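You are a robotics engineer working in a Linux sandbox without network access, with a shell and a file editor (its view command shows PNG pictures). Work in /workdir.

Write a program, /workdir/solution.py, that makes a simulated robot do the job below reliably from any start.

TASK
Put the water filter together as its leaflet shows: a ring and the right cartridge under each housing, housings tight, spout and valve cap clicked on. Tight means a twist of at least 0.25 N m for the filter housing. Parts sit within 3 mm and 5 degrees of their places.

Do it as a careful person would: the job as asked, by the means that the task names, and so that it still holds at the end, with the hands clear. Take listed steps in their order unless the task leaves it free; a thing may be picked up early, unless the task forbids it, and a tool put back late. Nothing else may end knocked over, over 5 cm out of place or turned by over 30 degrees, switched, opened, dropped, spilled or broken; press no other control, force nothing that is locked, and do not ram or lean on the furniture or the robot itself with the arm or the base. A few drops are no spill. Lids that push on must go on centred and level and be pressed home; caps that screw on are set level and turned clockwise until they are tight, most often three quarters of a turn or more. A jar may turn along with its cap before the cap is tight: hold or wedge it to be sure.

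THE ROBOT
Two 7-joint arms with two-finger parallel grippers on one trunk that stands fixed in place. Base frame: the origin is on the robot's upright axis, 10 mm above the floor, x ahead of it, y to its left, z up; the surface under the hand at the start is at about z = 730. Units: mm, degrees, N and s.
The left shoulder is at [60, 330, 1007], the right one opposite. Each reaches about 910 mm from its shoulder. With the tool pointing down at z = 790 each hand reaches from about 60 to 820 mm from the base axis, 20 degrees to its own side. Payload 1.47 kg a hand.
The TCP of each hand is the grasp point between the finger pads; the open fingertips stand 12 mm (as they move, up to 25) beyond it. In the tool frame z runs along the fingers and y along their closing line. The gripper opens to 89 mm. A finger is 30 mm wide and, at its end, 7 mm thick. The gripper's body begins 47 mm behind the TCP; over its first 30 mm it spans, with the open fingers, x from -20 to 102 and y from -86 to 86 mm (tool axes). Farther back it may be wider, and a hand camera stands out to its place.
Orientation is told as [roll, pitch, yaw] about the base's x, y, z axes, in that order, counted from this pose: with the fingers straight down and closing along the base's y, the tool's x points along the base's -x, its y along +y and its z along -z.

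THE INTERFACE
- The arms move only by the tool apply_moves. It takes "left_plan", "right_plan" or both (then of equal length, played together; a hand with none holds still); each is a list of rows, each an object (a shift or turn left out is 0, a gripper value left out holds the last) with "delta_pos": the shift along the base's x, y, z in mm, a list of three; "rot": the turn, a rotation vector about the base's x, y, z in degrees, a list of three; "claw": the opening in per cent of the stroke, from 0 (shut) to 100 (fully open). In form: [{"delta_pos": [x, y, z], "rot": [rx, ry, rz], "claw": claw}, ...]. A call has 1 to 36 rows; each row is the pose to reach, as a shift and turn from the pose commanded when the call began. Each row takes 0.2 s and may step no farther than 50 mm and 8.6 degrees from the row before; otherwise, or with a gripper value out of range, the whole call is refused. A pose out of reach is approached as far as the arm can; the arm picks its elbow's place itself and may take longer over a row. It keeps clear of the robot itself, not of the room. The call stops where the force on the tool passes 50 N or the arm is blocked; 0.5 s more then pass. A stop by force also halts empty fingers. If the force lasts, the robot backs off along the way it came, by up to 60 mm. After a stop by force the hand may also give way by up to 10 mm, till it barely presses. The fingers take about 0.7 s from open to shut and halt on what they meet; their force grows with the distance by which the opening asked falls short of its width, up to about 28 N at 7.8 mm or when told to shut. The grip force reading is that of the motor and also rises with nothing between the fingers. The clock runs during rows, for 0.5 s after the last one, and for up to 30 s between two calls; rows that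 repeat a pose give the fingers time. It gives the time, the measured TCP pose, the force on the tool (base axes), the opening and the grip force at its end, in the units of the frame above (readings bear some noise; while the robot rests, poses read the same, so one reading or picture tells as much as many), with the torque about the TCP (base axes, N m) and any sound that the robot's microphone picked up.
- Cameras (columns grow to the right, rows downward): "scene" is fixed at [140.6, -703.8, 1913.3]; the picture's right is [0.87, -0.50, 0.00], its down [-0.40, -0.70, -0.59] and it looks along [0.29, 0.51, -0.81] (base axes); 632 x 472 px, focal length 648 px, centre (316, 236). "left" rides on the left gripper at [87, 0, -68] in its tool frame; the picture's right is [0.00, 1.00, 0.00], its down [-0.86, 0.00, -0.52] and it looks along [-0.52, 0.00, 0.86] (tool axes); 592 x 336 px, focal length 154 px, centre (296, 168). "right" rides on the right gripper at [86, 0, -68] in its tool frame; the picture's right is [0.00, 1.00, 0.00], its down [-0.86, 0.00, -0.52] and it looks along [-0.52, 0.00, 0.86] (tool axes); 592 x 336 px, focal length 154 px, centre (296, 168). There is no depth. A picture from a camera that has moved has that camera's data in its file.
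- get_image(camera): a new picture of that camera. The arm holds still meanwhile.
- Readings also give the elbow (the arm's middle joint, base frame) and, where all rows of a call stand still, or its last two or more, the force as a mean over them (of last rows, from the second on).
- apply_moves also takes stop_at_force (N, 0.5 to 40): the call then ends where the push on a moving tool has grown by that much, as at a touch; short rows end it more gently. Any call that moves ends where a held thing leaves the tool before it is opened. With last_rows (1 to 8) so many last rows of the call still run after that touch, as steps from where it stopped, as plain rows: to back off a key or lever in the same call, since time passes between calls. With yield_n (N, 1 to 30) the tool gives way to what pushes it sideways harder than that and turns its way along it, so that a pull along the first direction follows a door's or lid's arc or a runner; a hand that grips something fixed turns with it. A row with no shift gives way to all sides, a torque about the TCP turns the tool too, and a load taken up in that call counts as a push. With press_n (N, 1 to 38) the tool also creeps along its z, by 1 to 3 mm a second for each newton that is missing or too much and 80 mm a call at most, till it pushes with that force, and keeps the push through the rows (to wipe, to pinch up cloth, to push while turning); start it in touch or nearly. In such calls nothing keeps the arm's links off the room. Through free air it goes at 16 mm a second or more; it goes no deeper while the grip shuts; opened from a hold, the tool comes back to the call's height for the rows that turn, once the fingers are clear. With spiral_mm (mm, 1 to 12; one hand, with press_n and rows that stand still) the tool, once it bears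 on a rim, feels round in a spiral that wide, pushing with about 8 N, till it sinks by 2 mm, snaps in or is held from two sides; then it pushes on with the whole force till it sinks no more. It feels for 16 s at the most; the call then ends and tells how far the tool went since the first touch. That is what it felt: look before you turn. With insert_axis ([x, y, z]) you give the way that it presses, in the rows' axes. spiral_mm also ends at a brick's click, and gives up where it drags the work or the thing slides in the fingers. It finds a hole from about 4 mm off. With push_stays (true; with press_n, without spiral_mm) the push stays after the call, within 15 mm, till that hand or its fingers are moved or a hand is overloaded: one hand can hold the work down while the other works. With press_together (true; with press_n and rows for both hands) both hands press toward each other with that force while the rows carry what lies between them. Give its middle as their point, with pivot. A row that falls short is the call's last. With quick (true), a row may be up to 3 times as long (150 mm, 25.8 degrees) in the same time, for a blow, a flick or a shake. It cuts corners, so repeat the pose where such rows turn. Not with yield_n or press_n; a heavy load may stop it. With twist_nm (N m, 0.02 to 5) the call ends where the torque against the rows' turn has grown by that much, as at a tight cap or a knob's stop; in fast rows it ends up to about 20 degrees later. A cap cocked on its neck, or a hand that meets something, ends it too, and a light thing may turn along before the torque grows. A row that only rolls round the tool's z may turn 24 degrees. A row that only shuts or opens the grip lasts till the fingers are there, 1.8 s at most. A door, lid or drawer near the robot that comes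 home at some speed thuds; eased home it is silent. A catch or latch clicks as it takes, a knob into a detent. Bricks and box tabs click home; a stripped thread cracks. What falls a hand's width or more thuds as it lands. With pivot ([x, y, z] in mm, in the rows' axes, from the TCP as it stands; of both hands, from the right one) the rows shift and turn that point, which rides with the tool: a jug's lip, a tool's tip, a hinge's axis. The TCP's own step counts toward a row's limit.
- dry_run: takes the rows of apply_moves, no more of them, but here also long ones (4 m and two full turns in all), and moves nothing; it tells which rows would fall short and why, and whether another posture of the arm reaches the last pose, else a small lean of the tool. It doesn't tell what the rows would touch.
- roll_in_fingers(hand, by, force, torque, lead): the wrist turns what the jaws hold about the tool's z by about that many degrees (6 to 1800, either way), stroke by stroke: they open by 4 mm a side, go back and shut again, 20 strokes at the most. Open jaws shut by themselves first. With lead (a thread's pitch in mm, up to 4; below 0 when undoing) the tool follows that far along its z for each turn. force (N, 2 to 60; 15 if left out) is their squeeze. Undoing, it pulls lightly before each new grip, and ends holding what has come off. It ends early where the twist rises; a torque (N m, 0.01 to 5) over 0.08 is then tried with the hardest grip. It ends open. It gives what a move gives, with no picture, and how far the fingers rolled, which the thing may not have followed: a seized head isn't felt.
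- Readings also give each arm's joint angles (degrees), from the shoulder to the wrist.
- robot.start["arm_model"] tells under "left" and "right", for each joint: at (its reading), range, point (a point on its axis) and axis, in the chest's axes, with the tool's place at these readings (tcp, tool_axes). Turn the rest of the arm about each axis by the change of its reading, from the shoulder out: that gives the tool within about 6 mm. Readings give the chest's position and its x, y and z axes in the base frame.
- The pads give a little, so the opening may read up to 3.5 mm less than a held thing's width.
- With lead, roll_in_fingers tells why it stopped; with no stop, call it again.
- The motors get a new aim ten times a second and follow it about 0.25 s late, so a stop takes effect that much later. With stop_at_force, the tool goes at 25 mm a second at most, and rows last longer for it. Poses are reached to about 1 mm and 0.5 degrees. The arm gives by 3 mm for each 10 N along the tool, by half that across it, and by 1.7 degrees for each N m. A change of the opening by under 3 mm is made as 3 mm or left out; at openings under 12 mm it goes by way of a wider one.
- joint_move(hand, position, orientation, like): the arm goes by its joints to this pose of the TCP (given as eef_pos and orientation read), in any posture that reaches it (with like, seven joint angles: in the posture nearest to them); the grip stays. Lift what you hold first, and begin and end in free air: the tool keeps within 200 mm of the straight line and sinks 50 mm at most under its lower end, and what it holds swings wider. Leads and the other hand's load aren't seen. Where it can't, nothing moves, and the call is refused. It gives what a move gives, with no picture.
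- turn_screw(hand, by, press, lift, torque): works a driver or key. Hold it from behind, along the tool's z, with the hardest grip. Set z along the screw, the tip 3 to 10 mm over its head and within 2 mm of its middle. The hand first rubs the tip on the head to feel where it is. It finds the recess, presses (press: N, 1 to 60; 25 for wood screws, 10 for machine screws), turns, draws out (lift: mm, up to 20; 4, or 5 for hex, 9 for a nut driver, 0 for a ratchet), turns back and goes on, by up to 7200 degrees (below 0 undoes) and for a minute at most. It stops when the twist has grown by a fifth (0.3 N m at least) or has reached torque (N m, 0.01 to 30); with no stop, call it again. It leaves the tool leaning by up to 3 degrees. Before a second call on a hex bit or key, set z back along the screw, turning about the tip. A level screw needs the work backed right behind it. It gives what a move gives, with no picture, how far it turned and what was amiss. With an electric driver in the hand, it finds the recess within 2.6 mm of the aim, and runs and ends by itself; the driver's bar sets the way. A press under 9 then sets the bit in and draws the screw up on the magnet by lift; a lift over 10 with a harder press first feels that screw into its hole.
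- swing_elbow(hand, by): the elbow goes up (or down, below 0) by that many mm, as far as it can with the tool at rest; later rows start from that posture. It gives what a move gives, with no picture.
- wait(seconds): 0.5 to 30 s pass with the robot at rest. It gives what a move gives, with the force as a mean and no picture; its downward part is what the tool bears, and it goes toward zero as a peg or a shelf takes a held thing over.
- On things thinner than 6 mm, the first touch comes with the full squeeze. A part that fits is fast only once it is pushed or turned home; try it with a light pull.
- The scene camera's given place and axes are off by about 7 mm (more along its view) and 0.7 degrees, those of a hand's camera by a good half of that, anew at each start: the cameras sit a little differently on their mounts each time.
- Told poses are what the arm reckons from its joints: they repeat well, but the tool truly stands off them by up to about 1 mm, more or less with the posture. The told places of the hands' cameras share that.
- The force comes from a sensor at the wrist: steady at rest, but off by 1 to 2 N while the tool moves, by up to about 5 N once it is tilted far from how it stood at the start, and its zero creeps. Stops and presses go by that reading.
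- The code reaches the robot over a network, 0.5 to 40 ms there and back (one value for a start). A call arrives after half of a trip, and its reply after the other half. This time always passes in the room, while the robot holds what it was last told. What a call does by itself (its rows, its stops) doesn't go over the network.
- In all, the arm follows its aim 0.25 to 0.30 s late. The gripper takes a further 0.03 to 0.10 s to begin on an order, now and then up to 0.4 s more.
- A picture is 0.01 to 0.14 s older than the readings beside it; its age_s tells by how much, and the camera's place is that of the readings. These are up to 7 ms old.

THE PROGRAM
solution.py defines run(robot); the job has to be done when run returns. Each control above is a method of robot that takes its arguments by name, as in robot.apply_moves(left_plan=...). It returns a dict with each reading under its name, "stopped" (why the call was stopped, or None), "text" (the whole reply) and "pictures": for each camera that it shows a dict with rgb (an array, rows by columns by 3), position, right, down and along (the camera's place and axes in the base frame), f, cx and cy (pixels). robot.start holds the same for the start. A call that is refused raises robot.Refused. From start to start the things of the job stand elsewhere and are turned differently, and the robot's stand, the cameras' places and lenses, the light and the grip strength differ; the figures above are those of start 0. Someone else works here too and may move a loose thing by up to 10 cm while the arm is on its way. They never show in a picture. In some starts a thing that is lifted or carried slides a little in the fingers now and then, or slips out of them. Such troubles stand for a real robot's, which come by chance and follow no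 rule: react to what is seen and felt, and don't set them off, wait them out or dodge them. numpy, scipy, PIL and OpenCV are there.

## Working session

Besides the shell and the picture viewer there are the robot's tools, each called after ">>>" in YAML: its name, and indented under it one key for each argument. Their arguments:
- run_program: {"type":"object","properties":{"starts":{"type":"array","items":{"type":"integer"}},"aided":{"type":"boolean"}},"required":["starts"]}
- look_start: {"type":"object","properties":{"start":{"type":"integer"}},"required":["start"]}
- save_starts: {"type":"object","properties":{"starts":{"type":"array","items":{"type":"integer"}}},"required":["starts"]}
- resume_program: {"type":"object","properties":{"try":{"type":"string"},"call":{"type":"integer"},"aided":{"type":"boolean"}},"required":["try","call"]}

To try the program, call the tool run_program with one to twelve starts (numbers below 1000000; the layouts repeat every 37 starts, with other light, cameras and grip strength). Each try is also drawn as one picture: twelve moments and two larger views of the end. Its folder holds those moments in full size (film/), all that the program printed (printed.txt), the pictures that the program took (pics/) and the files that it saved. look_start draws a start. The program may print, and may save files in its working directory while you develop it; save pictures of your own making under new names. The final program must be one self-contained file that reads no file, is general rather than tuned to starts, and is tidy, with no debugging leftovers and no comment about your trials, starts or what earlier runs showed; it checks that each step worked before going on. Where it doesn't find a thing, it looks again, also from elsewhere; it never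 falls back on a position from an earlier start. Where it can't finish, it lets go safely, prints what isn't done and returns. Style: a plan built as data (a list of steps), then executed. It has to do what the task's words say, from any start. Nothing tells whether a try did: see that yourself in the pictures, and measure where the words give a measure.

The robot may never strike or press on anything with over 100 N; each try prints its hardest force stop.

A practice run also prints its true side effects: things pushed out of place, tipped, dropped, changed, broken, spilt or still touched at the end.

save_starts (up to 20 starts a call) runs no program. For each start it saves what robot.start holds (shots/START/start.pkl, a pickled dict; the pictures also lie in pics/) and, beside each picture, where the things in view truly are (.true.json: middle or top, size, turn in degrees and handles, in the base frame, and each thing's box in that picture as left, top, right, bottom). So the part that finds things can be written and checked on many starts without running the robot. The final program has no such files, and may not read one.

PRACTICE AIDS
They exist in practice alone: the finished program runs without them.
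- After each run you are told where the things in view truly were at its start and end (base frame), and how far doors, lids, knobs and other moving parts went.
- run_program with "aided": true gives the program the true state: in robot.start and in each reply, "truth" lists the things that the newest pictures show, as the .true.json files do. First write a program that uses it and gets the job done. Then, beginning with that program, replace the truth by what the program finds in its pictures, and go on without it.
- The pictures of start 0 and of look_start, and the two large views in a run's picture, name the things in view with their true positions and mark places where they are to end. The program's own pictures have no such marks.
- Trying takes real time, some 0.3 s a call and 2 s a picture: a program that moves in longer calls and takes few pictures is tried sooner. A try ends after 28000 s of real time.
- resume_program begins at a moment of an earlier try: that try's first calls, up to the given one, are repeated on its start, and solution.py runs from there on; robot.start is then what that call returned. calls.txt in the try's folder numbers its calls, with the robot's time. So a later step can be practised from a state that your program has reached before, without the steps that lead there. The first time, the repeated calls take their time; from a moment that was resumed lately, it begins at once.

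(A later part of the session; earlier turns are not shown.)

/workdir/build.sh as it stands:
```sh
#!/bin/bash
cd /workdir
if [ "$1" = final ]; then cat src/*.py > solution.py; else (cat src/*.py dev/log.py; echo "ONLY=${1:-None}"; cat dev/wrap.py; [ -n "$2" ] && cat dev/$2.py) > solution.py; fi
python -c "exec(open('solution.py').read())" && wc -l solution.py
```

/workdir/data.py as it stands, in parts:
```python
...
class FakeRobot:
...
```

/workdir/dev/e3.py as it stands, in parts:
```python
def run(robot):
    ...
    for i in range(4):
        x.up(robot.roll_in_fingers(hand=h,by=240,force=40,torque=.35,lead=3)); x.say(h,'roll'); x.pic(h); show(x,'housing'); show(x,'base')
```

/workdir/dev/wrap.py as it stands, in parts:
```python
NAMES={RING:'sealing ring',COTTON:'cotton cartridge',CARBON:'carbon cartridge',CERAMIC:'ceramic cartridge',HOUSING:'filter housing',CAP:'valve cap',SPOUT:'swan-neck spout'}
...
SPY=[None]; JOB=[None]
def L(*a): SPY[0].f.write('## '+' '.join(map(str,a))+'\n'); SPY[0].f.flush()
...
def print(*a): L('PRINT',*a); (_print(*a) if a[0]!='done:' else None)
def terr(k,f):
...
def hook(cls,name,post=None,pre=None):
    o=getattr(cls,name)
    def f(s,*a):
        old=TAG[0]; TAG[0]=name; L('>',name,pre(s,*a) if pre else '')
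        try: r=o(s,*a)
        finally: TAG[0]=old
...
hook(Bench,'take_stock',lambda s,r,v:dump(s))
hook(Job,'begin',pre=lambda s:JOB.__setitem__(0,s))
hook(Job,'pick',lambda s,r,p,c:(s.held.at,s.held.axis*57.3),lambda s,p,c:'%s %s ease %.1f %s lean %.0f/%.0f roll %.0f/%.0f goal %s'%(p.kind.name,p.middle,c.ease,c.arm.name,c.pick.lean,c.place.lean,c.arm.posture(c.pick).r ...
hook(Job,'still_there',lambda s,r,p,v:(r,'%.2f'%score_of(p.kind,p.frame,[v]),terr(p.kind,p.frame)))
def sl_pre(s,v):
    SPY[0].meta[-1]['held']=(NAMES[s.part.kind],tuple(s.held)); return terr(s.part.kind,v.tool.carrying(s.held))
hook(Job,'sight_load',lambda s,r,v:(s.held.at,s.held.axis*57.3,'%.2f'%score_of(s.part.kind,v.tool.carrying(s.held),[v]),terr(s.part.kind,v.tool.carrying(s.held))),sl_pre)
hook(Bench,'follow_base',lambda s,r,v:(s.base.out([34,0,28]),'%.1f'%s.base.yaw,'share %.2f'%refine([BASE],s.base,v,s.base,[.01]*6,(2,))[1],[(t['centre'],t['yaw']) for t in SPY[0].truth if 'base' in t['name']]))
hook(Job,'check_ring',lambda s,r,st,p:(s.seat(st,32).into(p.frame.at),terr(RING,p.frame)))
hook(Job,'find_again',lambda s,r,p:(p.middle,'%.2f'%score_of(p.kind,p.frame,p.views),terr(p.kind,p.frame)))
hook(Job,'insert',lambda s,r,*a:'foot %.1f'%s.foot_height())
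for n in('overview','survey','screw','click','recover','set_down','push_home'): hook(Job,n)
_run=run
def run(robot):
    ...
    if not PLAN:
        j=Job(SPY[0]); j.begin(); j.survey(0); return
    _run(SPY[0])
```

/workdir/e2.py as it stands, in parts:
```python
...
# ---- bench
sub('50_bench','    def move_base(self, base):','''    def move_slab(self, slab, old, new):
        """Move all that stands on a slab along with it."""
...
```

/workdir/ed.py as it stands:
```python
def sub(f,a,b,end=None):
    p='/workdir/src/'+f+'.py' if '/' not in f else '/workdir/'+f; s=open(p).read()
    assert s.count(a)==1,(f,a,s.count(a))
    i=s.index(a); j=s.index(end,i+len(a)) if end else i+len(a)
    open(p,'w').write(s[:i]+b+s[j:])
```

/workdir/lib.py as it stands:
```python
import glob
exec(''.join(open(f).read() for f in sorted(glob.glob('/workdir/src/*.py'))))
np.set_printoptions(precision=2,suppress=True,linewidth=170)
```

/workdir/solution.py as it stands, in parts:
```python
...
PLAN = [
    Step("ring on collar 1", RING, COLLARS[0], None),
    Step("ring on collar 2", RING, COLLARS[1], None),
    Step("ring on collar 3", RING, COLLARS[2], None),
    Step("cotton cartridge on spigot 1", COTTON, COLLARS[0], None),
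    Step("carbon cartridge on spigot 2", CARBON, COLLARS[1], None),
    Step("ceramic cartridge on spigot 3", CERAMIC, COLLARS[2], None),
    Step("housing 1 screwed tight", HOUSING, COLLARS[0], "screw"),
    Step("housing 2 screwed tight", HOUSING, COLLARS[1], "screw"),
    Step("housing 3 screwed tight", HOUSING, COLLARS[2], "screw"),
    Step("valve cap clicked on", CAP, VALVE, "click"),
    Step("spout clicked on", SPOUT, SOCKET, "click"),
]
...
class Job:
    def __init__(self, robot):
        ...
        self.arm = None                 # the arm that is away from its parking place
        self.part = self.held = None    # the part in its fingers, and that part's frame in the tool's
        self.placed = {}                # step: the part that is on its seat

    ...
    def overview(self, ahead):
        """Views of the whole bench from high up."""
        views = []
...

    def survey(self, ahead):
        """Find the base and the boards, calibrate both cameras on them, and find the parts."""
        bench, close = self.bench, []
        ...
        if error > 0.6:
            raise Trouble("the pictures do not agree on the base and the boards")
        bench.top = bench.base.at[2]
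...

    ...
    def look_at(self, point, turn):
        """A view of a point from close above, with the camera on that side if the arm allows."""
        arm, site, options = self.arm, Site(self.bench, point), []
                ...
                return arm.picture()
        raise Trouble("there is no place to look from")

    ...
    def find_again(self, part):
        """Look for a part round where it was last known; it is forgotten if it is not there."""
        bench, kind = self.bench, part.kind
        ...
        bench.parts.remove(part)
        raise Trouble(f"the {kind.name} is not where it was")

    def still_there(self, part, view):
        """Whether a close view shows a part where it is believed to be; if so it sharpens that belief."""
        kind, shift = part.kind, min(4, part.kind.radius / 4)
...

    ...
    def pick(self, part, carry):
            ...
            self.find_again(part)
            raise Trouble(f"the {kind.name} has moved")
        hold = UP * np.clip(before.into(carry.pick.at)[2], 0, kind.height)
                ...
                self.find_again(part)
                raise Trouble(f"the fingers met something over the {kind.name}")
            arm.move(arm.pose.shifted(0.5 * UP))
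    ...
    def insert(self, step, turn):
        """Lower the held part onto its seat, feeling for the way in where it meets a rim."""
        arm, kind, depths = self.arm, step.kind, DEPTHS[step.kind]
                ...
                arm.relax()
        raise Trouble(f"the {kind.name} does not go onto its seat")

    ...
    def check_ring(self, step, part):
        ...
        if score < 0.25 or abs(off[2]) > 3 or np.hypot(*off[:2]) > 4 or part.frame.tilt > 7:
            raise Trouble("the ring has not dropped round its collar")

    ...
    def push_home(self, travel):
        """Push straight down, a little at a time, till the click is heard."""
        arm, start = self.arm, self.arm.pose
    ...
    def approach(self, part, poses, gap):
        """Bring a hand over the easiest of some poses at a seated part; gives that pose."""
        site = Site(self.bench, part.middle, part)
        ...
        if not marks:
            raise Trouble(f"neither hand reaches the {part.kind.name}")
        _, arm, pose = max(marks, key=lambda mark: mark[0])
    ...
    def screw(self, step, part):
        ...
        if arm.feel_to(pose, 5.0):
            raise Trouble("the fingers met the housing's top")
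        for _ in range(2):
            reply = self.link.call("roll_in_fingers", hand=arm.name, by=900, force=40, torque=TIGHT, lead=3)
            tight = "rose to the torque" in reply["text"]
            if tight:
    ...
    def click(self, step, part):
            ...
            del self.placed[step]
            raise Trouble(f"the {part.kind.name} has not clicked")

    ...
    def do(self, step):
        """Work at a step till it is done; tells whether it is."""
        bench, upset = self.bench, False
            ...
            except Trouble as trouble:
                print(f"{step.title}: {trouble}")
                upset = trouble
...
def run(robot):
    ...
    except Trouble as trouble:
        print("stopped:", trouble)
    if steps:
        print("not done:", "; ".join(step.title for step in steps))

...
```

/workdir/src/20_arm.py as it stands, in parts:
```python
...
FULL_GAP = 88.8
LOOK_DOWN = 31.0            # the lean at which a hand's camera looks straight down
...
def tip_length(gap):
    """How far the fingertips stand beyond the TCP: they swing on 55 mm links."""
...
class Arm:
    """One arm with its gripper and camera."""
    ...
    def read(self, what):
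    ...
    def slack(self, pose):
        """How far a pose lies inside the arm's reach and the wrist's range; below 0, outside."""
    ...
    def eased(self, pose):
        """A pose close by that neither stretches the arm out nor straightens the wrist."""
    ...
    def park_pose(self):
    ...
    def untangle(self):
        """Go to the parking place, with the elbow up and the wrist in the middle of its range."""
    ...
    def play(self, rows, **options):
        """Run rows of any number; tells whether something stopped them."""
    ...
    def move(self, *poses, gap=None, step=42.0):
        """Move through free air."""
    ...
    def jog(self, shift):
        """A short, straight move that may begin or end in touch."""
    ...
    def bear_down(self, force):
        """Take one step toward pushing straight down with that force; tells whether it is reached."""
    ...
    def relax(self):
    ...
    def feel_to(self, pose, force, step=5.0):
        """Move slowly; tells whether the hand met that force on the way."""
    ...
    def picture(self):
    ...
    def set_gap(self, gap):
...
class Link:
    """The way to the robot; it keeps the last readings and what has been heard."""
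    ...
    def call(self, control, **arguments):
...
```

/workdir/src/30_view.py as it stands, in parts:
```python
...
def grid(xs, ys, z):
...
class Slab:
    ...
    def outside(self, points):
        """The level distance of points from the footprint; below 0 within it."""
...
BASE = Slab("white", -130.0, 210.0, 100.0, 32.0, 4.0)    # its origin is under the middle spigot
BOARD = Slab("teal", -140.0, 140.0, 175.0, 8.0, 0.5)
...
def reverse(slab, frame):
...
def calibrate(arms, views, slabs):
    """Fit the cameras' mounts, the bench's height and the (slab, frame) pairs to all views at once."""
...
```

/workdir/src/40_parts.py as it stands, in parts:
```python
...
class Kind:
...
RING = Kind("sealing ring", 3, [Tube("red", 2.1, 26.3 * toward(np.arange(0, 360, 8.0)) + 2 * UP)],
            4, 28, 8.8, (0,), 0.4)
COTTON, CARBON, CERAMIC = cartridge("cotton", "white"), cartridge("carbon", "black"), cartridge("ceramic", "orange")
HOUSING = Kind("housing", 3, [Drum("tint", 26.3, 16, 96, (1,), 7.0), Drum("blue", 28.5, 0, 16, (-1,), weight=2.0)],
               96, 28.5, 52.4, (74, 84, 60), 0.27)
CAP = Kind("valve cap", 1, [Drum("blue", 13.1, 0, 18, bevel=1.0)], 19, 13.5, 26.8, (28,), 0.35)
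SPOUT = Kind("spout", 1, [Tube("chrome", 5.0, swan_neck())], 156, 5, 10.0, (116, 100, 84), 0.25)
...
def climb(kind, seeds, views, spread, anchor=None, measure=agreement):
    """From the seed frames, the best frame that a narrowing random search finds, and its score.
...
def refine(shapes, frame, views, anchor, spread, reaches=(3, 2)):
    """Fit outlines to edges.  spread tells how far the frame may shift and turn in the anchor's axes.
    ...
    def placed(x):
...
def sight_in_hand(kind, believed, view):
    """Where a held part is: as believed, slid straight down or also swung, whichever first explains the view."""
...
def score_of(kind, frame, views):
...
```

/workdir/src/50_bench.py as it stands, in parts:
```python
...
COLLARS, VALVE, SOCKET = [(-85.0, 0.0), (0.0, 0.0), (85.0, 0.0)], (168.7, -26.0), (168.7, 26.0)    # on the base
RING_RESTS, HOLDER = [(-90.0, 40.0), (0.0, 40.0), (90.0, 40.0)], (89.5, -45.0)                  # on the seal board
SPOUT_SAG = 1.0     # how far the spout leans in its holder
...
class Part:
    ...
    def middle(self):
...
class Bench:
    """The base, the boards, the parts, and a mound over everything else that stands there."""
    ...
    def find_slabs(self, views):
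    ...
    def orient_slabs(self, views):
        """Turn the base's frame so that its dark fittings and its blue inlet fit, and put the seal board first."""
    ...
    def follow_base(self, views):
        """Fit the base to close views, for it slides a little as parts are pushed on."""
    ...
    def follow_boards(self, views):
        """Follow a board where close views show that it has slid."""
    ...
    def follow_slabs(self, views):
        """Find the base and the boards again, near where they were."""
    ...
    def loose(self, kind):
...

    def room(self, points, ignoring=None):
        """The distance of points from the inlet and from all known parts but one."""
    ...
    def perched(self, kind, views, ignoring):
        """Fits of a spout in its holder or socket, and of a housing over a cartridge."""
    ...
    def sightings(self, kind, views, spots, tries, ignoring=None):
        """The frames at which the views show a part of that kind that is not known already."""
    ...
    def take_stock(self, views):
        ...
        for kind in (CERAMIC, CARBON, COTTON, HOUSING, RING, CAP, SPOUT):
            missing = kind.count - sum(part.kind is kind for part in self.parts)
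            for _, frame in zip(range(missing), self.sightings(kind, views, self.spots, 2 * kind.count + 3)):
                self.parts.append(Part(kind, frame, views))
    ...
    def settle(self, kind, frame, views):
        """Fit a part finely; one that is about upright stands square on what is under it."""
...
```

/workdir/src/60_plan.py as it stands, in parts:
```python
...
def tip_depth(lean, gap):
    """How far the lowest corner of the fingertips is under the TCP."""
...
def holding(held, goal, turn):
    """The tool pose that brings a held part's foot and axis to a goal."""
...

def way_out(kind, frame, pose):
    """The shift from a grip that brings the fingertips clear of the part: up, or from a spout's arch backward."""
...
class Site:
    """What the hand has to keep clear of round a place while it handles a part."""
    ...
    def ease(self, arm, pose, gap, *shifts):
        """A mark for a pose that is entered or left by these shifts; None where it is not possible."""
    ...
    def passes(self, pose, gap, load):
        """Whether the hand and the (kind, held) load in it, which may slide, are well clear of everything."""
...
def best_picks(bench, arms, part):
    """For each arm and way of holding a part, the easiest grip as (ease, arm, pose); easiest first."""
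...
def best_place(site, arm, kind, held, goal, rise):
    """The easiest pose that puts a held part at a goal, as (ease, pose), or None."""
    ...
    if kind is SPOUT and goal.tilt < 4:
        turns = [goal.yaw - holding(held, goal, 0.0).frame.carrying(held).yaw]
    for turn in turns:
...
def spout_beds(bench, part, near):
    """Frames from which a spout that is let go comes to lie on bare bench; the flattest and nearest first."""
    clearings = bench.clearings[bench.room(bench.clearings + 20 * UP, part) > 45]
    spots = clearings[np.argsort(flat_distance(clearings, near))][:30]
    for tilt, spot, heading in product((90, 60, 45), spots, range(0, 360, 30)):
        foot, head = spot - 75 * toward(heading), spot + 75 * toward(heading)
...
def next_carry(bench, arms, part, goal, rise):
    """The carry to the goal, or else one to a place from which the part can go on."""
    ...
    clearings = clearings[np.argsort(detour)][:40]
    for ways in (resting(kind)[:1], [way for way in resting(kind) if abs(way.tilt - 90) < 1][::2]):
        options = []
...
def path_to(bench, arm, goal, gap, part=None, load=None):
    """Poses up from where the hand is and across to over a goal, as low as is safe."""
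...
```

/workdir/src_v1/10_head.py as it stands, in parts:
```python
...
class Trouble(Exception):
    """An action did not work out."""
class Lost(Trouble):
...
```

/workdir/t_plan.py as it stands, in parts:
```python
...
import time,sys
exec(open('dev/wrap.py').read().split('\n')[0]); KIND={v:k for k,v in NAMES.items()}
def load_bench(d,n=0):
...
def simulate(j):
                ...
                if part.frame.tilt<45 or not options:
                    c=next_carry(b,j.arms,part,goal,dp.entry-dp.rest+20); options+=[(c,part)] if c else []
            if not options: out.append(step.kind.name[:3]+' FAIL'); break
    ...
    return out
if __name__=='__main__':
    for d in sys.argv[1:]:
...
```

```bash
cd /workdir && python - <<'E'
from ed import sub
sub('60_plan','''and its height

BEND_HOLDS = [(7.0, 0.0, 135.0), (22.0, 0.0, 147.0)]
''','''and its height
BEND_HOLDS = [(7.0, 0.0, 135.0), (22.0, 0.0, 147.0)]    # for a spout whose stem is out of reach
''')
E
cat > src/70_job.py <<'E'
# ---------------------------------------------------------------- the job

# Heights over the bench of a part's foot: over its seat, where it meets it, where it comes to rest, and when fastened.
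Depths = namedtuple("Depths", "hover entry rest home")
DEPTHS = {RING: Depths(70, 50, 50, 32), HOUSING: Depths(156, 124, 43.5, 36), CAP: Depths(68, 46, 36.5, 35.5),
          SPOUT: Depths(88, 50, 35, 33), **dict.fromkeys((COTTON, CARBON, CERAMIC), Depths(88, 56, 32, 32))}

Step = namedtuple("Step", "title kind place finish")
PLAN = [
    Step("ring on collar 1", RING, COLLARS[0], "centre"),
    Step("ring on collar 2", RING, COLLARS[1], "centre"),
    Step("ring on collar 3", RING, COLLARS[2], "centre"),
    Step("cotton cartridge on spigot 1", COTTON, COLLARS[0], None),
    Step("carbon cartridge on spigot 2", CARBON, COLLARS[1], None),
    Step("ceramic cartridge on spigot 3", CERAMIC, COLLARS[2], None),
    Step("housing 1 screwed tight", HOUSING, COLLARS[0], "screw"),
    Step("housing 2 screwed tight", HOUSING, COLLARS[1], "screw"),
    Step("housing 3 screwed tight", HOUSING, COLLARS[2], "screw"),
    Step("valve cap clicked on", CAP, VALVE, "click"),
    Step("spout clicked on", SPOUT, SOCKET, "click"),
]
ATTEMPTS = 14
LOOKOUTS = (0, 60, -40, 30, -80)    # how far ahead the hands stand for one look at the whole bench after another
TIGHT = 0.42


class Job:
    def __init__(self, robot):
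        self.link, self.bench = Link(robot), Bench()
        self.arms = [Arm(self.link, "left"), Arm(self.link, "right")]
        self.arm = None                 # the arm that is away from its parking place
        self.part = self.held = None    # the part in its fingers, and that part's frame in the tool's
        self.placed = {}                # step: the part that is on its seat
        self.strays = {}                # kind: the part of it that was lost last

    # ---- getting about

    def begin(self):
        for arm in self.arms:
            pose = arm.pose
            arm.move(Pose(np.array([min(pose.at[0], 450), pose.at[1], 1080]), pose.turn, pose.lean))
            arm.untangle()
            arm.parked, self.arm = True, None

    def use(self, arm):
        if self.arm is not arm:
            self.park()
        self.arm, arm.parked = arm, False

    def park(self):
        if self.arm:
            self.travel(self.arm.park_pose(), FULL_GAP)
            self.arm.untangle()
            self.arm.parked, self.arm = True, None

    def travel(self, goal, gap=None):
        arm, path = self.arm, [self.arm.pose.at_height(max(self.arm.pose.at[2], goal.at[2]))]
        if self.bench.clutter is not None:
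            load = self.part and (self.part.kind, self.held)
            path = path_to(self.bench, arm, goal, max(gap or 0, arm.gap), self.part, load)
        arm.move(*path, goal, gap=gap)

    # ---- looking

    def overview(self, ahead):
        """Views of the whole bench from high up."""
        views = []
        for arm in sorted(self.arms, key=lambda arm: arm is not self.arm):
            self.use(arm)
            for pose in (Pose(np.array([470 + ahead, 130 * arm.side, 1040]), -10 * arm.side, LOOK_DOWN),
                         Pose(np.array([520 + ahead, 400 * arm.side, 1040]), 0, LOOK_DOWN), arm.park_pose()):
                self.travel(pose, FULL_GAP)
                views.append(arm.picture())
        return views

    def survey(self, ahead):
        """Find the base and the boards, calibrate both cameras on them, and find the parts."""
        bench, close = self.bench, []
        self.begin()
        views = self.overview(ahead)
        bench.find_slabs(views)
        for arm in reversed(self.arms):
            self.use(arm)
            away = bench.base.out(BASE.middle) - arm.shoulder
            at = arm.shoulder + toward(bearing(away)) * min(np.hypot(*away[:2]) - 40, 540)
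            for turn, lean in ((-90, 0), (-30, -15), (30, 15), (90, 0)):
                self.travel(arm.eased(Pose(at, bearing(away) + turn, lean).at_height(bench.top + 205)))
                close.append(arm.picture())
        (bench.base, *bench.boards), error = calibrate(
            self.arms, views + close, [(BASE, bench.base)] + [(BOARD, board) for board in bench.boards])
        if error > 0.6:
            raise Trouble("the pictures do not agree on the base and the boards")
        bench.top = bench.base.at[2]
        bench.orient_slabs(views + close)
        bench.take_stock(views)

    def look_again(self, ahead, kind):
        """Find everything anew; a part of that kind which is still missing is sought where it was lost."""
        bench, views = self.bench, self.overview(ahead)
        bench.follow_slabs(views)
        bench.take_stock(views)
        if bench.lacks(kind) and kind in self.strays:
            bench.parts.append(self.strays[kind])
            self.find_again(self.strays[kind])

    def look_at(self, point, turn):
        """A view of a point from close above, with the camera on that side if the arm allows."""
        arm, site, options = self.arm, Site(self.bench, point), []
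        inward = toward(bearing(arm.shoulder - point))
        for off, lean, back, rise in product(range(-90, 91, 30), (0, 20), (0, 50, 100, 180), (85, 130, 190)):
            pose = Pose(point + rise * UP + back * inward, turn + off, lean)
            if arm.slack(pose) > 8:
                options.append((abs(off) + lean + back + rise, pose))
        for _, pose in sorted(options, key=lambda option: option[0]):
            if site.passes(pose, FULL_GAP, None):
                self.travel(pose, FULL_GAP)
                return arm.picture()
        raise Lost("there is no place to look from")

    def look_round(self, point):
        heading = bearing(point - self.arm.shoulder)
        first = 50 if wrap(self.arm.pose.turn - heading) > 0 else -50
        return [self.look_at(point, heading + turn) for turn in (first, -first)]

    def forget(self, part):
        self.bench.parts.remove(part)
        self.strays[part.kind] = part

    def find_again(self, part):
        """Look for a part round where it was last known; it is forgotten if it is not there."""
        bench, kind = self.bench, part.kind
        views = self.look_round(np.array([*part.middle[:2], bench.top + 55]))
        bench.follow_boards(views)
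        spots = bench.spots[flat_distance(bench.spots, part.middle) < 150]
        frame = next(bench.sightings(kind, views, spots, 3, part), None)
        if frame is None:
            self.forget(part)
            raise Trouble(f"the {kind.name} is not where it was")
        part.frame, part.views = frame, views

    def still_there(self, part, view):
        """Whether a close view shows a part where it is believed to be; if so it sharpens that belief."""
        kind, shift = part.kind, 0.5 if part.kind is SPOUT else 4
        self.bench.follow_boards([view])
        frame, score = climb(kind, [part.frame], [view], [shift, shift, 0, 0, 0, shift])
        if score < kind.least_score or flat_distance(frame.out(kind.middle), part.middle) > 5:
            return False
        part.frame = self.bench.settle(kind, part.frame, part.views + [view, view])
        return True

    # ---- carrying

    def in_fingers(self, kind):
        return 1.5 < self.arm.gap < 12 if kind is RING else abs(self.arm.gap - kind.width) < 5

    def check_grip(self):
        if not self.in_fingers(self.part.kind):
            raise Trouble(f"the {self.part.kind.name} has slipped out")

    def pick(self, part, carry):
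        arm, kind, before = carry.arm, part.kind, part.frame
        out = way_out(kind, before, carry.pick)
        self.use(arm)
        self.travel(carry.pick.shifted(out), kind.opening + 25 * kind.thin)
        if not self.still_there(part, arm.picture()):
            self.find_again(part)
            raise Trouble(f"the {kind.name} has moved")
        hold = before.into(carry.pick.at)
        if kind is not SPOUT:
            hold = UP * np.clip(hold[2], 0, kind.height)
        grip = carry.pick.shifted(part.frame.out(hold) - before.out(hold))
        arm.move(grip.shifted(out - 14 * unit(out)), gap=kind.opening)
        mishap = None
        if arm.feel_to(grip, 3.0 if kind is RING else 4.0, 1.5 if kind is RING else 5.0):
            mishap = arm.pose.at[2] > grip.at[2] + 3.5 and "met something over"
            arm.jog(0.5 * UP)
        if not mishap:
            arm.set_gap(0)
            mishap = not self.in_fingers(kind) and "missed"
        if mishap:
            arm.set_gap(kind.opening)
            arm.move(grip.shifted(out))
            self.find_again(part)
            raise Trouble(f"the fingers {mishap} the {kind.name}")
        self.part, self.held = part, between_pads(kind, part.frame.seen_from(arm.frame), arm.gap)
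        stuck = arm.feel_to(arm.pose.shifted(28 * UP), 7.0)
        self.check_grip()
        if stuck:
            arm.relax()
            self.release()
            raise Lost(f"the {kind.name} is stuck")

    def sight_load(self):
        """Take a picture, and find in it how the held part now sits in the fingers."""
        self.check_grip()
        part, view = self.part, self.arm.picture()
        part.frame = view.tool.carrying(self.held)
        if part.kind is not SPOUT:
            part.frame = sight_in_hand(part.kind, part.frame, view)
            self.held = part.frame.seen_from(view.tool)
        return view

    def release(self, frame=None):
        """Let go of the held part, which then has that frame, and draw the hand back."""
        arm, part = self.arm, self.part
        part.frame, part.views = frame or arm.frame.carrying(self.held), []
        self.part = self.held = None
        arm.set_gap(14 if part.kind is RING else arm.gap + 9)
        arm.move(arm.pose.shifted(way_out(part.kind, part.frame, arm.pose)), step=15.0)

    def set_down(self, place, goal):
        """Put the held part on the bench and see how it has come to rest."""
        part = self.part
        self.travel(place.shifted(40 * UP))
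        self.sight_load()
        level = holding(self.held, goal, place.turn)
        if Site(self.bench, goal.at, part).ease(self.arm, level, part.kind.width + 8) is not None:
            place = level
        self.arm.move(place.shifted(30 * UP))
        self.arm.feel_to(place.shifted(-12 * UP), 3.0, 2.5)
        self.release()
        self.find_again(part)

    # ---- seating

    def seat(self, step, height):
        return self.bench.base.carrying(Frame.upright((*step.place, height)))

    def over_seat(self, step, turn, height):
        return holding(self.held, self.seat(step, height), turn)

    def foot_height(self):
        return self.arm.frame.out(self.held.at)[2] - self.bench.top

    def sink(self, step):
        """Feel straight down, giving way to the side; tells whether the held part gets to its seat."""
        arm, rest = self.arm, DEPTHS[step.kind].rest
        while True:
            left = self.foot_height() - rest
            arm.feel_to(arm.pose.shifted(-(left + 2) * UP), 4.0, 5.0 if left > 30 else 3.0)
            met = self.foot_height()
            for _ in range(4):
                self.check_grip()
                if self.foot_height() < rest + 3 or arm.bear_down(8):
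                    break
            arm.relax()
            if not rest + 3 < self.foot_height() < met - 2:
                return self.foot_height() <= rest + 3

    def lower(self, step, turn, shift):
        """Bring the held part from close over its seat down onto it; tells whether it gets there."""
        entry = DEPTHS[step.kind].entry
        for height in (entry + 9, entry + 5):
            if self.arm.feel_to(self.over_seat(step, turn, height).shifted(shift), 4.0):
                break
        if step.kind is not RING:
            return self.sink(step)
        self.arm.feel_to(self.over_seat(step, turn, entry - 5), 3.0, 1.5)
        return self.foot_height() < entry + 4

    def gauge(self, step, turn):
        """Find how far the held part has slid in the fingers, by standing it on the rim of its seat."""
        arm, depths, aside = self.arm, DEPTHS[step.kind], 11 * toward(turn + 90)
        clear = min(self.foot_height() - depths.rest + 5, 48) + depths.entry
        arm.jog((clear - self.foot_height()) * UP)
        arm.move(self.over_seat(step, turn, clear).shifted(aside))
        if arm.feel_to(self.over_seat(step, turn, depths.entry - 6).shifted(aside), 3.0, 3.0):
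            slide = self.foot_height() - depths.entry
            if abs(slide) > 2:
                self.held = arm.frame.carrying(self.held).shifted(-slide * UP).seen_from(arm.frame)
        arm.jog((depths.entry + 12 - self.foot_height()) * UP)

    def insert(self, step, turn):
        """Lower the held part onto its seat, feeling for the way in where it meets a rim."""
        arm, kind, hover = self.arm, step.kind, DEPTHS[step.kind].hover
        for shift in np.outer((0, 5, -5), toward(turn)):
            self.travel(self.over_seat(step, turn, hover))
            self.bench.follow_base([self.sight_load()])
            if self.lower(step, turn, shift):
                return
            if kind is RING:
                continue
            if kind is not CAP:
                self.gauge(step, turn)
                if self.lower(step, turn, shift):
                    return
            arm.play([{}] * 2, press_n=8, spiral_mm=6, insert_axis=[0, 0, -1])
            arm.relax()
            if self.sink(step):
                return
        raise Lost(f"the {kind.name} does not go onto its seat")

    def mark(self, step, part, seated):
        part.seated = seated
        if seated:
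            part.frame, self.placed[step] = self.seat(step, DEPTHS[step.kind].home), part
        else:
            del self.placed[step]

    def bring(self, step):
        """Carry a part one stage toward its seat; one that lies on the seat already comes first."""
        bench, kind, depths = self.bench, step.kind, DEPTHS[step.kind]
        goal, options = self.seat(step, depths.rest), []
        parts = [part for part in bench.loose(kind) if flat_distance(part.middle, goal.at) < 58] or bench.loose(kind)
        for part in sorted(parts, key=lambda part: part.frame.tilt):
            if kind is RING and flat_distance(part.middle, goal.at) < 19:
                return self.mark(step, part, True)
            if part.frame.tilt < 45 or not options:
                carry = next_carry(bench, self.arms, part, goal, depths.hover - depths.rest)
                options += [(carry, part)] if carry else []
        if not options:
            raise Lost(f"no {kind.name} can be taken")
        carry, part = max(options, key=lambda option: option[0].ease)
        self.pick(part, carry)
        if flat_distance(carry.goal.at, goal.at) > 1:
            return self.set_down(carry.place, carry.goal)
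        self.link.heard = ""
        self.insert(step, facing(self.held, carry.goal) if kind is SPOUT else carry.place.turn)
        if carry.goal is not goal:
            return self.release(Frame(self.seat(step, depths.rest).at, carry.goal.axes))
        if step.finish == "click":
            self.push_home(5 if kind is CAP else 40)
        self.mark(step, part, True)
        return self.release(part.frame)

    # ---- finishing a seated part

    def approach(self, part, poses, gap):
        """Bring a hand over the easiest of some poses at a seated part; gives that pose."""
        site = Site(self.bench, part.middle, part)
        marks = [(site.ease(arm, pose, gap, 30 * UP), arm, pose) for arm in self.arms for pose in poses]
        marks = [mark for mark in marks if mark[0] is not None]
        if not marks:
            raise Trouble(f"neither hand reaches the {part.kind.name}")
        _, arm, pose = max(marks, key=lambda mark: mark[0])
        self.use(arm)
        self.travel(arm.eased(pose.shifted(way_out(part.kind, part.frame, pose) + 10 * UP)), max(gap, 40))
        before = part.frame.at
        self.bench.follow_base([arm.picture()])
        return pose.shifted(part.frame.at - before)

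    def centre(self, step, part):
        """See that a ring has dropped round its collar, and push it across if it has caught on the rim."""
        for tries_left in range(3, -1, -1):
            part.views = self.look_round(part.frame.at)
            views = list(part.views)
            self.bench.follow_base(views)
            home = part.frame
            seeds = [home.nudged([*aside[:2], up, *np.cross(UP, unit(aside)) * slant])
                     for aside in grid(np.arange(-18, 19, 6), np.arange(-18, 19, 6), 0).reshape(-1, 3)
                     for up, slant in ((0, 0), (9, 18), (15, 0))]
            frame, score = climb(RING, seeds, views, [3] * 3 + [6] * 3)
            frame, _ = refine(RING.shapes, frame, views, frame, [5] * 3 + [15] * 3)
            off = flat_distance(frame.at, home.at)
            if score > 0.25 and off < 4 and frame.at[2] < home.at[2] + 4.5 and frame.tilt < 9:
                return
            if score < 0.25 or off > 21 or not tries_left:
                break
            self.push_ring(part, bearing(frame.at - home.at), off)
        self.mark(step, part, False)
        self.find_again(part)
        raise Trouble("the ring has not dropped round its collar")

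    def push_ring(self, part, side, off):
        at = part.frame.at + (RING.radius + 7) * toward(side)
        pose = self.approach(part, [Pose(at + (tip_depth(lean, 0) + 1) * UP, side + turn, lean)
                                    for turn in (90, -90) for lean in (0, 25)], 0)
        start = pose.shifted((off + 5) * toward(side))
        self.arm.move(start.shifted(25 * UP), gap=0)
        if self.arm.feel_to(start, 3.0, 2.5):
            self.arm.jog(0.7 * UP)
        self.arm.feel_to(pose.at_height(self.arm.pose.at[2]), 4.0, 2.5)
        self.arm.jog(30 * UP + 3 * toward(side))

    def touch_top(self, part):
        """Set the shut fingers on a seated part; gives how far it stands over its final height."""
        poses = [Pose(np.zeros(3), turn, lean) for turn in range(0, 360, 15) for lean in (0, 12, 24)]
        top = part.frame.out(part.kind.height * UP)
        poses = [p.shifted(top + 3 * UP - p.frame.out([-13.0 * (p.lean > 0), 0, tip_length(0)])) for p in poses]
        pose = self.approach(part, poses, 0)
        self.arm.move(pose.shifted(16 * UP), gap=0)
        self.arm.feel_to(pose.shifted(-8 * UP), 4.0, 2.0)
        return self.arm.pose.at[2] - pose.at[2] + 3

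    def push_home(self, travel):
        """Push straight down, a little at a time, till the click is heard."""
        arm, start = self.arm, self.arm.pose
        for _ in range(40):
            if "snap" in self.link.heard or start.at[2] - arm.pose.at[2] > travel or arm.bear_down(41):
                break
        arm.relax()

    def roll(self, part, by):
        """Turn a seated housing; tells how far the fingers rolled and whether it came tight."""
        at = part.frame.out(88 * UP)
        pose = self.approach(part, [Pose(at, turn, 0.0) for turn in range(0, 360, 15)], HOUSING.opening)
        arm = self.arm
        arm.move(pose.shifted(45 * UP), gap=HOUSING.opening)
        if arm.feel_to(pose, 5.0):
            raise Trouble("the fingers met the housing's top")
        reply = self.link.call("roll_in_fingers", hand=arm.name, by=by, force=40,
                               torque=TIGHT if by > 0 else 2 * TIGHT, lead=3 if by > 0 else -3)
        if arm.gap < HOUSING.width + 5:
            arm.set_gap(HOUSING.opening)
        arm.move(arm.pose.at_height(at[2] + 55), step=15.0)
        return reply["fingers rolled"], "rose to the torque" in reply["text"]

    def screw(self, step, part):
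        """Screw a housing tight; one that comes tight early and still stands high is undone again."""
        rolled, tight = self.roll(part, 1080)
        if not tight:
            raise Trouble("the housing is not tight yet")
        if rolled < 540 and self.touch_top(part) > 3:
            self.arm.jog(20 * UP)
            self.roll(part, -rolled - 180)
            raise Trouble("the housing had caught askew")
        self.arm.jog(10 * UP)

    def click(self, step, part):
        """See that a part has clicked; a cap that has not is pressed on with the fingertips."""
        if part.kind is CAP and "snap" not in self.link.heard:
            self.touch_top(part)
            self.push_home(6)
            self.arm.jog(30 * UP)
        if "snap" not in self.link.heard:
            self.mark(step, part, False)
            raise Trouble(f"the {part.kind.name} has not clicked")

    # ---- running the plan

    def recover(self):
        """Get the hand up and put down whatever it still holds."""
        arm, part = self.arm, self.part
        if part and not self.in_fingers(part.kind):
            part.frame = Frame.upright([*arm.frame.out(self.held.at)[:2], self.bench.top])
            self.forget(part)
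            self.part = self.held = None
        if arm:
            arm.jog(40 * (UP if self.part else -arm.frame.axis))
            arm.idle = arm.read("force")
        if self.part:
            self.put_aside()

    def put_aside(self):
        bench, arm, part = self.bench, self.arm, self.part
        goals = (Frame.upright(spot) for spot in bench.clearings_near(arm.pose.at, part))
        for goal in spout_beds(bench, part, arm.pose.at) if part.kind is SPOUT else goals:
            place = best_place(Site(bench, goal.at, part), arm, part.kind, self.held, goal, 40)
            if place and place[0] > 4:
                return self.set_down(place[1], goal)
        arm.feel_to(arm.pose.at_height(bench.top), 3.0)
        return self.release()

    def do(self, step):
        """Work at a step till it is done; tells whether it is."""
        bench, upset, lookouts = self.bench, None, list(LOOKOUTS)
        for _ in range(ATTEMPTS):
            try:
                if upset:
                    self.recover()
                if bench.clutter is None:
                    if not lookouts:
                        return False
                    self.survey(lookouts.pop(0))
                elif lookouts and (isinstance(upset, Lost) or bench.lacks(step.kind)):
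                    self.look_again(lookouts.pop(0), step.kind)
                upset = None
                if step not in self.placed:
                    self.bring(step)
                if step in self.placed:
                    if step.finish:
                        getattr(self, step.finish)(step, self.placed[step])
                    return True
            except Trouble as trouble:
                print(f"{step.title}: {trouble}")
                upset = trouble
        self.recover()
        return False


def run(robot):
    job, steps = Job(robot), list(PLAN)
    try:
        while steps and job.do(steps[0]):
            print("done:", steps.pop(0).title)
        job.park()
    except Trouble as trouble:
        print("stopped:", trouble)
    if steps:
        print("not done:", "; ".join(step.title for step in steps))
E
python - <<'E'
from ed import sub
sub('50_bench','    def room(self, points','''    def lacks(self, kind):
        return kind.count - sum(part.kind is kind for part in self.parts)

    def clearings_near(self, point, ignoring):
        clearings = self.clearings[self.room(self.clearings + 20 * UP, ignoring) > 45]
        return clearings[np.argsort(flat_distance(clearings, point))][:40]

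    def room(self, points''')
sub('50_bench','''            missing = kind.count - sum(part.kind is kind for part in self.parts)
            for _, frame in zip(range(missing), self''','''            for _, frame in zip(range(self.lacks(kind)), self''')
sub('60_plan','''    clearings = bench.clearings[bench.room(bench.clearings + 20 * UP, part) > 45]
    spots = clearings[np.argsort(flat_distance(clearings, near))][:30]
    for tilt, spot, heading in product((90, 60, 45), spots,''','''    clearings = bench.clearings_near(near, part)
    for tilt, spot, heading in product((90, 60, 45), clearings,''')
sub('60_plan','''    clearings = bench.clearings[bench.room(bench.clearings + 20 * UP, part) > 45]
    detour''','''    clearings = bench.clearings_near(0.6 * part.middle + 0.4 * goal.at, part)
''','    for ways in (resting')
sub('60_plan','''        turns = [goal.yaw - holding(held, goal, 0.0).frame.carrying(held).yaw]''','''        turns = [facing(held, goal)]''')
sub('60_plan','def way_out(','''def facing(held, goal):
    """The turn of the hand at which a held part has an upright goal's yaw."""
    return goal.yaw - holding(held, goal, 0.0).frame.carrying(held).yaw


def between_pads(kind, held, gap):
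    """How a part sits in the tool frame once the pads have shut on it."""
    if kind is RING:
        return held.shifted([0, np.sign(held.at[1]) * (RING.radius - gap / 2) - held.at[1], 0])
    return held.nudged([0, -held.at[1], 0, *np.degrees(np.cross(held.axis, unit(held.axis * [1, 0, 1])))])


def way_out(''')
sub('dev/wrap.py',"hook(Job,'begin',pre=lambda s:JOB.__setitem__(0,s))","hook(Job,'survey',pre=lambda s,a:JOB.__setitem__(0,s))")
sub('dev/wrap.py',"def sl_pre(s,v):",'''HB=[None]
def sl_post(s,v):
    SPY[0].meta[-1]['held']=(NAMES[s.part.kind],tuple(HB[0])); k=s.part.kind
    return (s.held.at,s.held.axis*57.3,'CHANGED %s'%(s.held.at-HB[0].at) if k is not RING and abs(s.held.at-HB[0].at).max()>.01 else '',terr(k,v.tool.carrying(s.held)))
hook(Job,'sight_load',sl_post,lambda s:HB.__setitem__(0,s.held))
''',"hook(Bench,'follow_base'")
sub('dev/wrap.py',"hook(Job,'check_ring',","hook(Job,'touch_top',lambda s,r,p:r)\nhook(Job,'gauge',lambda s,r,*a:s.held.at,lambda s,*a:s.held.at)\nhook(Job,'sink',lambda s,r,*a:(r,'foot %.1f'%s.foot_height()))\nhook(Job,'push_ring',pre=lambda s,p,*a:a)\n","hook(Job,'find_again'")
sub('dev/wrap.py',"('overview','survey','screw'","('overview','centre','put_aside','screw'")
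sub('dev/wrap.py',"j.begin(); ","")
E
cat > t_syn.py <<'E'
# planner on all layouts from the saved truth
import sys,json; args=sys.argv[1:]; sys.argv=sys.argv[:1]
from t_plan import *
def syn(s):
    st=pickle.load(open(f'shots/{s}/start.pkl','rb')); T={(t['name'],tuple(t['centre'])):t for f in glob.glob(f'shots/{s}/pics/*.true.json') for t in (lambda x:x if isinstance(x,list) else x['things'])(json.load(open(f))) if 'centre' in t}; T=list(T.values())
    j=Job(FakeRobot(st)); b=j.bench; b.base=true_base(T); b.top=b.base.at[2]
    bo={t['name']:Frame.upright([*t['centre'][:2],b.top],t['yaw']) for t in T if 'board' in t['name']}
    b.boards=[bo['seal board'],bo['cartridge board']]
    sp=[t for t in T if 'spout' in t['name']][0]; h=Frame.upright(sp['centre'],sp['yaw']).out([-36,0,0])
    b.boards[0]=min(b.boards[0],reverse(BOARD,b.boards[0]),key=lambda f:flat_distance(f.out((*HOLDER,0)),h))
    b.clutter=np.zeros((0,3)); c=grid(np.arange(430,760,40),np.arange(-500,500,40),b.top).reshape(-1,3)
    b.clearings=c[np.min([sl.outside(f.into(c)) for sl,f in [(BASE,b.base)]+[(BOARD,x) for x in b.boards]],0)>48]
    for st_ in PLAN[:9]: p=Part(st_.kind,None,[]); b.parts.append(p); j.mark(st_,p,True)
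    b.parts.append(Part(SPOUT,Frame.upright(b.boards[0].out((*HOLDER,8)),sp['yaw']),[]))
    cp=[t for t in T if 'cap' in t['name']]
    if cp: b.parts.append(Part(CAP,Frame.upright(np.array(cp[0]['centre'])-CAP.middle),[]))
    return j
if __name__=='__main__':
  P=list(PLAN)
  for s in map(int,args) if args else range(37):
    PLAN[:]=P
    try: j=syn(s)
    except Exception as e: print(s,repr(e)); continue
    sl=[max(a.slack(Pose(j.seat(st,36+88+30).at,t,0)) for a in j.arms for t in range(0,360,30)) for st in P[6:9]]
    PLAN[:]=P[9:]; t=time.time(); print(s,'%.0f'%min(sl),'|'.join(simulate(j)),'%.0fs'%(time.time()-t),flush=True)
E
sed -i 's/dp.entry-dp.rest+20/dp.hover-dp.rest/' t_plan.py; ./build.sh && python t_syn.py
```

```text
1783 solution.py
0 80 val R0 13|spo R0 15 psi-180 h116 1s
1 79 val R0 14|spo R0 15 psi-180 h116 1s
2 KeyError('cartridge board')
3 80 val R-30 12|spo R0 15 psi-180 h116 1s
4 72 val R10 13|spo R0 15 psi-180 h116 1s
5 69 val R0 13|spo R-30 9 psi-180 h116 1s
6 KeyError('cartridge board')
7 70 val R10 10|spo R0 14 psi-180 h116 1s
8 KeyError('cartridge board')
9 65 val R0 14|spo R10 9 psi-15 h116 1s
10 KeyError('seal board')
11 13 val R10 13|spo R0 15 psi-180 h116 1s
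12 68 val R0 13|spo R0 13 psi-180 h116 1s
13 KeyError('seal board')
14 74 val R10 10|spo R0 15 psi-180 h116 1s
15 78 val R20 10|spo R0 15 psi-180 h116 1s
16 73 val R0 13|spo R0 14 psi-180 h116 1s
17 KeyError('seal board')
18 13 val R-15 13|spo R30 8 psi-30 h100 1s
19 74 val R-15 13|spo R0 15 psi-180 h116 1s
20 58 val L42 9|spo R20 9 psi30 h100 1s
21 60 val R0 13|spo R-15 9 psi165 h116 1s
22 65 val R0 13|spo R0 15 psi-180 h116 1s
23 KeyError('cartridge board')
24 KeyError('seal board')
25 64 val R0 13|spo R0 15 psi-180 h116 1s
26 70 val FAIL|spo R-15 14 psi-180 h116 1s
27 75 val R0 14|spo R0 15 psi-180 h116 1s
28 84 val L10 13|spo R0 15 psi-180 h116 1s
29 86 val L42 10|spo R0 15 psi-180 h116 1s
30 67 val R0 13|spo R0 14 psi-180 h116 1s
31 83 val R0 12|spo R0 15 psi-180 h116 1s
32 69 val R0 14|spo R0 15 psi-180 h116 2s
33 71 val L0 14|spo R0 15 psi-180 h116 1s
34 72 val L42 10|spo R20 9 psi-30 h100 1s
35 KeyError('seal board')
36 KeyError('seal board')
```

```bash
cd /workdir && python - <<'E'
from ed import sub
sub('./t_syn.py',"    b.boards=[bo['seal board'],bo['cartridge board']]\n","")
sub('./t_syn.py',"    b.boards[0]=min(","    b.boards=[bo.get('seal board') or Frame.upright([h[0]-HOLDER[0],h[1]-HOLDER[1],b.top])]*2\n    b.boards[0]=min(")
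E
python t_syn.py 2 6 8 10 13 17 23 24 35 36; cat > t_x.py <<'E'
from t_syn import *
j=syn(26); b=j.bench; p=b.loose(CAP)[0]; st=PLAN[9]; g=j.seat(st,36.5)
print(p.frame.at,b.top,b.base.at,b.base.yaw,g.at,b.boards[0].into(p.frame.at),b.base.into(p.frame.at))
P=best_picks(b,j.arms,p); print([(round(e,1),a.name,q.lean) for e,a,q in P])
site=Site(b,g.at,p)
for a in j.arms:
    for lean in LEANS: print(a.name,lean,[t for t in range(0,360,15) if site.ease(a,Pose(g.at+28*UP,t,lean),35,32*UP) is not None])
E
python t_x.py
```

```text
2 65 val R0 13|spo R10 10 psi-15 h116 1s
6 66 val R-15 13|spo R0 13 psi-180 h116 2s
8 23 val FAIL|spo R0 15 psi-180 h116 1s
10 69 val R-30 9|spo R42>42rest 6 psi-90 h84|spo R10 15 psi0 h116 2s
13 34 val R0 14|spo R0 13 psi-180 h116 1s
17 63 val R-15 12|spo R20>20rest 7 psi-180 h147|spo L10 13 psi0 h116 2s
23 63 val R0 11|spo R0 15 psi-180 h116 1s
24 68 val R0 13|spo R0 15 psi-180 h116 1s
35 63 val R10 10|spo R20>20rest 8 psi-180 h135|spo R30 9 psi45 h100 2s
36 77 val R0 13|spo R-42 9 psi105 h100 1s
[ 429.  -308.   739.5] 739.0 [436.26 155.48 739.  ] -29.000000000000004 [571.21  50.96 775.5 ] [108.61 -91.92   0.5 ] [ 218.35 -408.89    0.5 ]
[]
left 0 [0, 15, 75, 90, 105, 180, 195, 255, 270, 285, 300, 315, 330, 345]
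left 10 [75, 90, 105, 195]
left 20 [60, 75, 90, 105, 195]
left 30 [60, 75, 90, 105, 195, 210]
left 42 [60, 75, 90, 210]
left 55 [45, 60, 75, 90, 225]
left -15 [0, 15, 255, 270, 285, 300, 315, 330, 345]
left -30 [0, 15, 30, 240, 255, 270, 285, 300, 315, 345]
left -42 [30, 240, 255, 270]
left -55 []
right 0 [0, 15, 75, 90, 105, 165, 180, 255, 270, 285, 300, 315, 330, 345]
right 10 [75, 90, 105, 165, 180]
right 20 [60, 75, 90, 105, 120, 135, 150, 165, 180]
right 30 [90, 105, 120, 135, 150]
right 42 [90, 105, 120, 135]
right 55 [105, 120, 135]
right -15 [0, 15, 255, 270, 285, 300, 315, 330, 345]
right -30 [270, 285, 300, 315, 330]
right -42 [270, 285, 300, 315]
right -55 []
```

```bash
cd /workdir && python - <<'E'
from ed import sub
sub('70_job','''        poses = [Pose(np.zeros(3), turn, lean) for turn in range(0, 360, 15) for lean in (0, 12, 24)]
        top = part.frame.out(part.kind.height * UP)
''','''        turns, crown = ((-20, 0, 20, 160, 180, 200), 34) if part.kind is SPOUT else (range(0, 360, 15), 0)
        poses = [Pose(np.zeros(3), part.frame.yaw + turn, lean) for turn in turns for lean in range(0, 49, 12)]
        top = part.frame.out([crown, 0, part.kind.height])
''')
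sub('70_job','''    def push_home(self, travel):
        """Push straight down, a little at a time, till the click is heard."""''','''    def push_home(self, travel, give=1.0):
        """Push straight down, a little at a time, till the click is heard."""''')
sub('70_job','arm.bear_down(41)','arm.bear_down(41, give)')
sub('70_job','''        """See that a part has clicked; a cap that has not is pressed on with the fingertips."""
        if part.kind is CAP and "snap" not in self.link.heard:
            self.touch_top(part)
            self.push_home(6)
''','''        """See that a part has clicked; one that has not is pressed on with the fingertips."""
        if "snap" not in self.link.heard:
            self.touch_top(part)
            self.push_home(7, give=0.0)
''')
sub('20_arm','''    def bear_down(self, force):
        """Take one step toward pushing straight down with that force; tells whether it is reached."""
        excess = self.push - force * UP
''','''    def bear_down(self, force, give=1.0):
        """Take one step toward pushing down with that force, giving way to the side; tells whether it is reached."""
        excess = (self.push - force * UP) * [give, give, 1]
''')
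E
cat > dev/s1.py <<'E'

# experiment: even starts skip the push in the grip, so that the fingertips must do it; start 21 is set 20 degrees off
_ph=Job.push_home
def ph(s,travel,give=1.0):
    if travel==40 and abs(wrap(s.bench.base.yaw))<60: L('skip push'); return
    return _ph(s,travel,give)
Job.push_home=ph
E
sed -i 's/def f(s,\*a):/def f(s,*a,**k):/; s/try: r=o(s,\*a)/try: r=o(s,*a,**k)/' dev/wrap.py; python t_stock.py; ./build.sh "[9,10]" s1
```

```text
0 15.0s 0 cer 1/0 0.86| car 1/0 0.76| cot 1/0 0.90| hou 1/-1 0.79| hou 2/-0 0.75| hou 2/3 0.69| sea 2/0 0.94| sea 1/0 0.94| sea 1/0 0.93| val 1/0 0.90| spo 2/-0 y1.0 0.41|
4 12.8s 0 cer 1/0 0.64| car 1/0 0.66| cot 1/0 0.85| hou 2/1 0.79| hou 2/0 0.66| hou 1/0 0.54| sea 1/0 0.99| sea 1/0 0.98| sea 1/0 0.86| val 1/0 0.98| spo 1/0 y0.7 0.41|
8 14.2s 0 cer 1/0 0.76| car 1/0 0.74| cot 1/0 0.89| hou 1/0 0.64| hou 1/0 0.60| hou 1/0 0.58| sea 1/0 0.94| sea 1/0 0.93| sea 1/0 0.93| val 6/-23 0.89| spo 1/0 y0.2 0.52|
9 14.8s 0 cer 1/0 0.73| car 2/0 0.70| cot 1/0 0.87| hou 1/1 0.85| hou 1/0 0.77| hou 1/0 0.65| sea 2/0 0.90| sea 1/0 0.90| sea 2/0 0.87| val 2/0 0.83| spo 2/0 y1.5 0.36|
27 14.6s 0 cer 1/0 0.82| car 1/0 0.74| cot 1/0 0.88| hou 2/1 0.89| hou 2/0 0.83| hou 2/0 0.77| sea 2/0 0.90| sea 2/0 0.89| sea 1/0 0.88| val 3/0 0.83| spo 2/0 y1.4 0.40|
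29 13.6s 0 cer 1/0 0.82| car 2/0 0.73| cot 2/0 0.90| hou 2/-1 0.75| hou 3/0 0.69| hou 3/0 0.65| sea 1/0 0.94| sea 2/0 0.93| sea 2/0 0.92| val 3/-34 0.90| spo 2/-0 y-1.4 0.45|
35 13.7s 0 cer 1/0 0.86| car 2/0 0.71| cot 1/0 0.88| hou 1/0 0.80| hou 1/1 0.83| hou 1/0 0.45| sea 1/0 0.88| sea 1/0 0.86| sea 1/0 0.82| val 2/0 0.91| spo 3/0 y2.8 0.32|
30 14.0s 0 cer 1/0 0.77| car 1/0 0.69| cot 1/0 0.89| hou 1/0 0.71| hou 1/0 0.64| hou 3/1 0.66| sea 1/0 0.94| sea 2/0 0.94| sea 2/0 0.93| val 1/0 0.83| spo 1/0 y-0.4 0.48|
1791 solution.py
```

```bash
cd /workdir && python - <<'E'
from ed import sub
sub('50_bench','''        leans = score_of(kind, free, views) > score_of(kind, square, views) + 0.08
''','''        leans = kind in (RING, CAP) or score_of(kind, free, views) > score_of(kind, square, views) + 0.08
''')
E
cat > t_x.py <<'E'
import sys; sys.argv=sys.argv[:1]
from t_plan import *
for d in (0,10,17,27,32,35):
    d=f'011_start{d}'; ns=sorted(int(f.split('bench')[1][:-4]) for f in glob.glob(f'runs/{d}/bench*.pkl'))
    for i,n in list(enumerate(ns))[:4]:
        j,b,start,M,mk=setup(d,i); V=[mk(m) for m in M if m['n']<=n and m['tag']=='overview'][-6:]
        ns_=sum(p.seated for p in b.parts); b.parts=[p for p in b.parts if p.kind not in(HOUSING,SPOUT)]
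        print(d,n,'seated',ns_,['%.2f'%s for f,s in b.perched(HOUSING,V,None)],['%.2f'%s for f,s in b.perched(SPOUT,V,None)])
E
python t_x.py; python t_stock.py | grep -o "^[0-9]* \|val [^|]*" | tr '\n' ' '
```

```text
011_start0 36 seated 0 ['0.00', '0.03', '0.01'] ['0.38', '0.07']
011_start0 211 seated 7 ['0.52', '0.03', '0.02'] ['0.46', '0.09']
011_start0 358 seated 10 ['0.01', '0.03', '0.03'] ['0.10', '0.10']
011_start0 373 seated 10 ['0.02', '0.02', '0.07'] ['0.10', '0.12']
011_start10 36 seated 0 ['0.03', '0.03', '0.01'] ['0.19', '0.08']
011_start10 342 seated 10 ['0.01', '0.03', '0.03'] ['0.18', '0.12']
011_start10 357 seated 10 ['0.05', '-0.02', '0.06'] ['0.21', '0.14']
011_start10 372 seated 10 ['0.00', '-0.02', '0.01'] ['0.16', '0.07']
011_start17 36 seated 0 ['0.02', '0.02', '0.00'] ['0.46', '0.10']
011_start17 232 seated 8 ['0.51', '0.57', '0.03'] ['0.45', '0.08']
011_start17 397 seated 10 ['0.50', '0.51', '0.53'] ['0.39', '0.08']
011_start17 412 seated 10 ['0.52', '0.54', '0.56'] ['0.37', '0.09']
011_start27 36 seated 0 ['0.06', '0.04', '0.02'] ['0.37', '0.06']
011_start32 36 seated 0 ['0.03', '0.05', '0.01'] ['0.51', '0.08']
011_start32 57 seated 0 ['0.03', '0.06', '0.04'] ['0.48', '0.09']
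011_start32 180 seated 5 ['0.04', '0.07', '0.04'] ['0.51', '0.08']
011_start32 367 seated 10 ['0.39', '0.37', '0.45'] ['0.08', '0.10']
011_start35 36 seated 0 ['0.03', '0.01', '0.01'] ['0.32', '0.09']
011_start35 360 seated 10 ['0.46', '0.49', '0.51'] ['0.36', '0.07']
011_start35 375 seated 10 ['-0.00', '0.01', '0.01'] ['0.24', '0.04']
011_start35 390 seated 10 ['0.01', '-0.01', '0.02'] ['0.30', '0.09']
0  val 1/0 0.90 4  val 1/0 0.98 8  val 1/-1 0.91 9  val 2/0 0.83 27  val 3/0 0.83 29  val 1/1 0.89 35  val 2/0 0.91 30  val 1/0 0.83 
```

```bash
cd /workdir && ./build.sh "[9,10]" s1
```

```text
1791 solution.py
```

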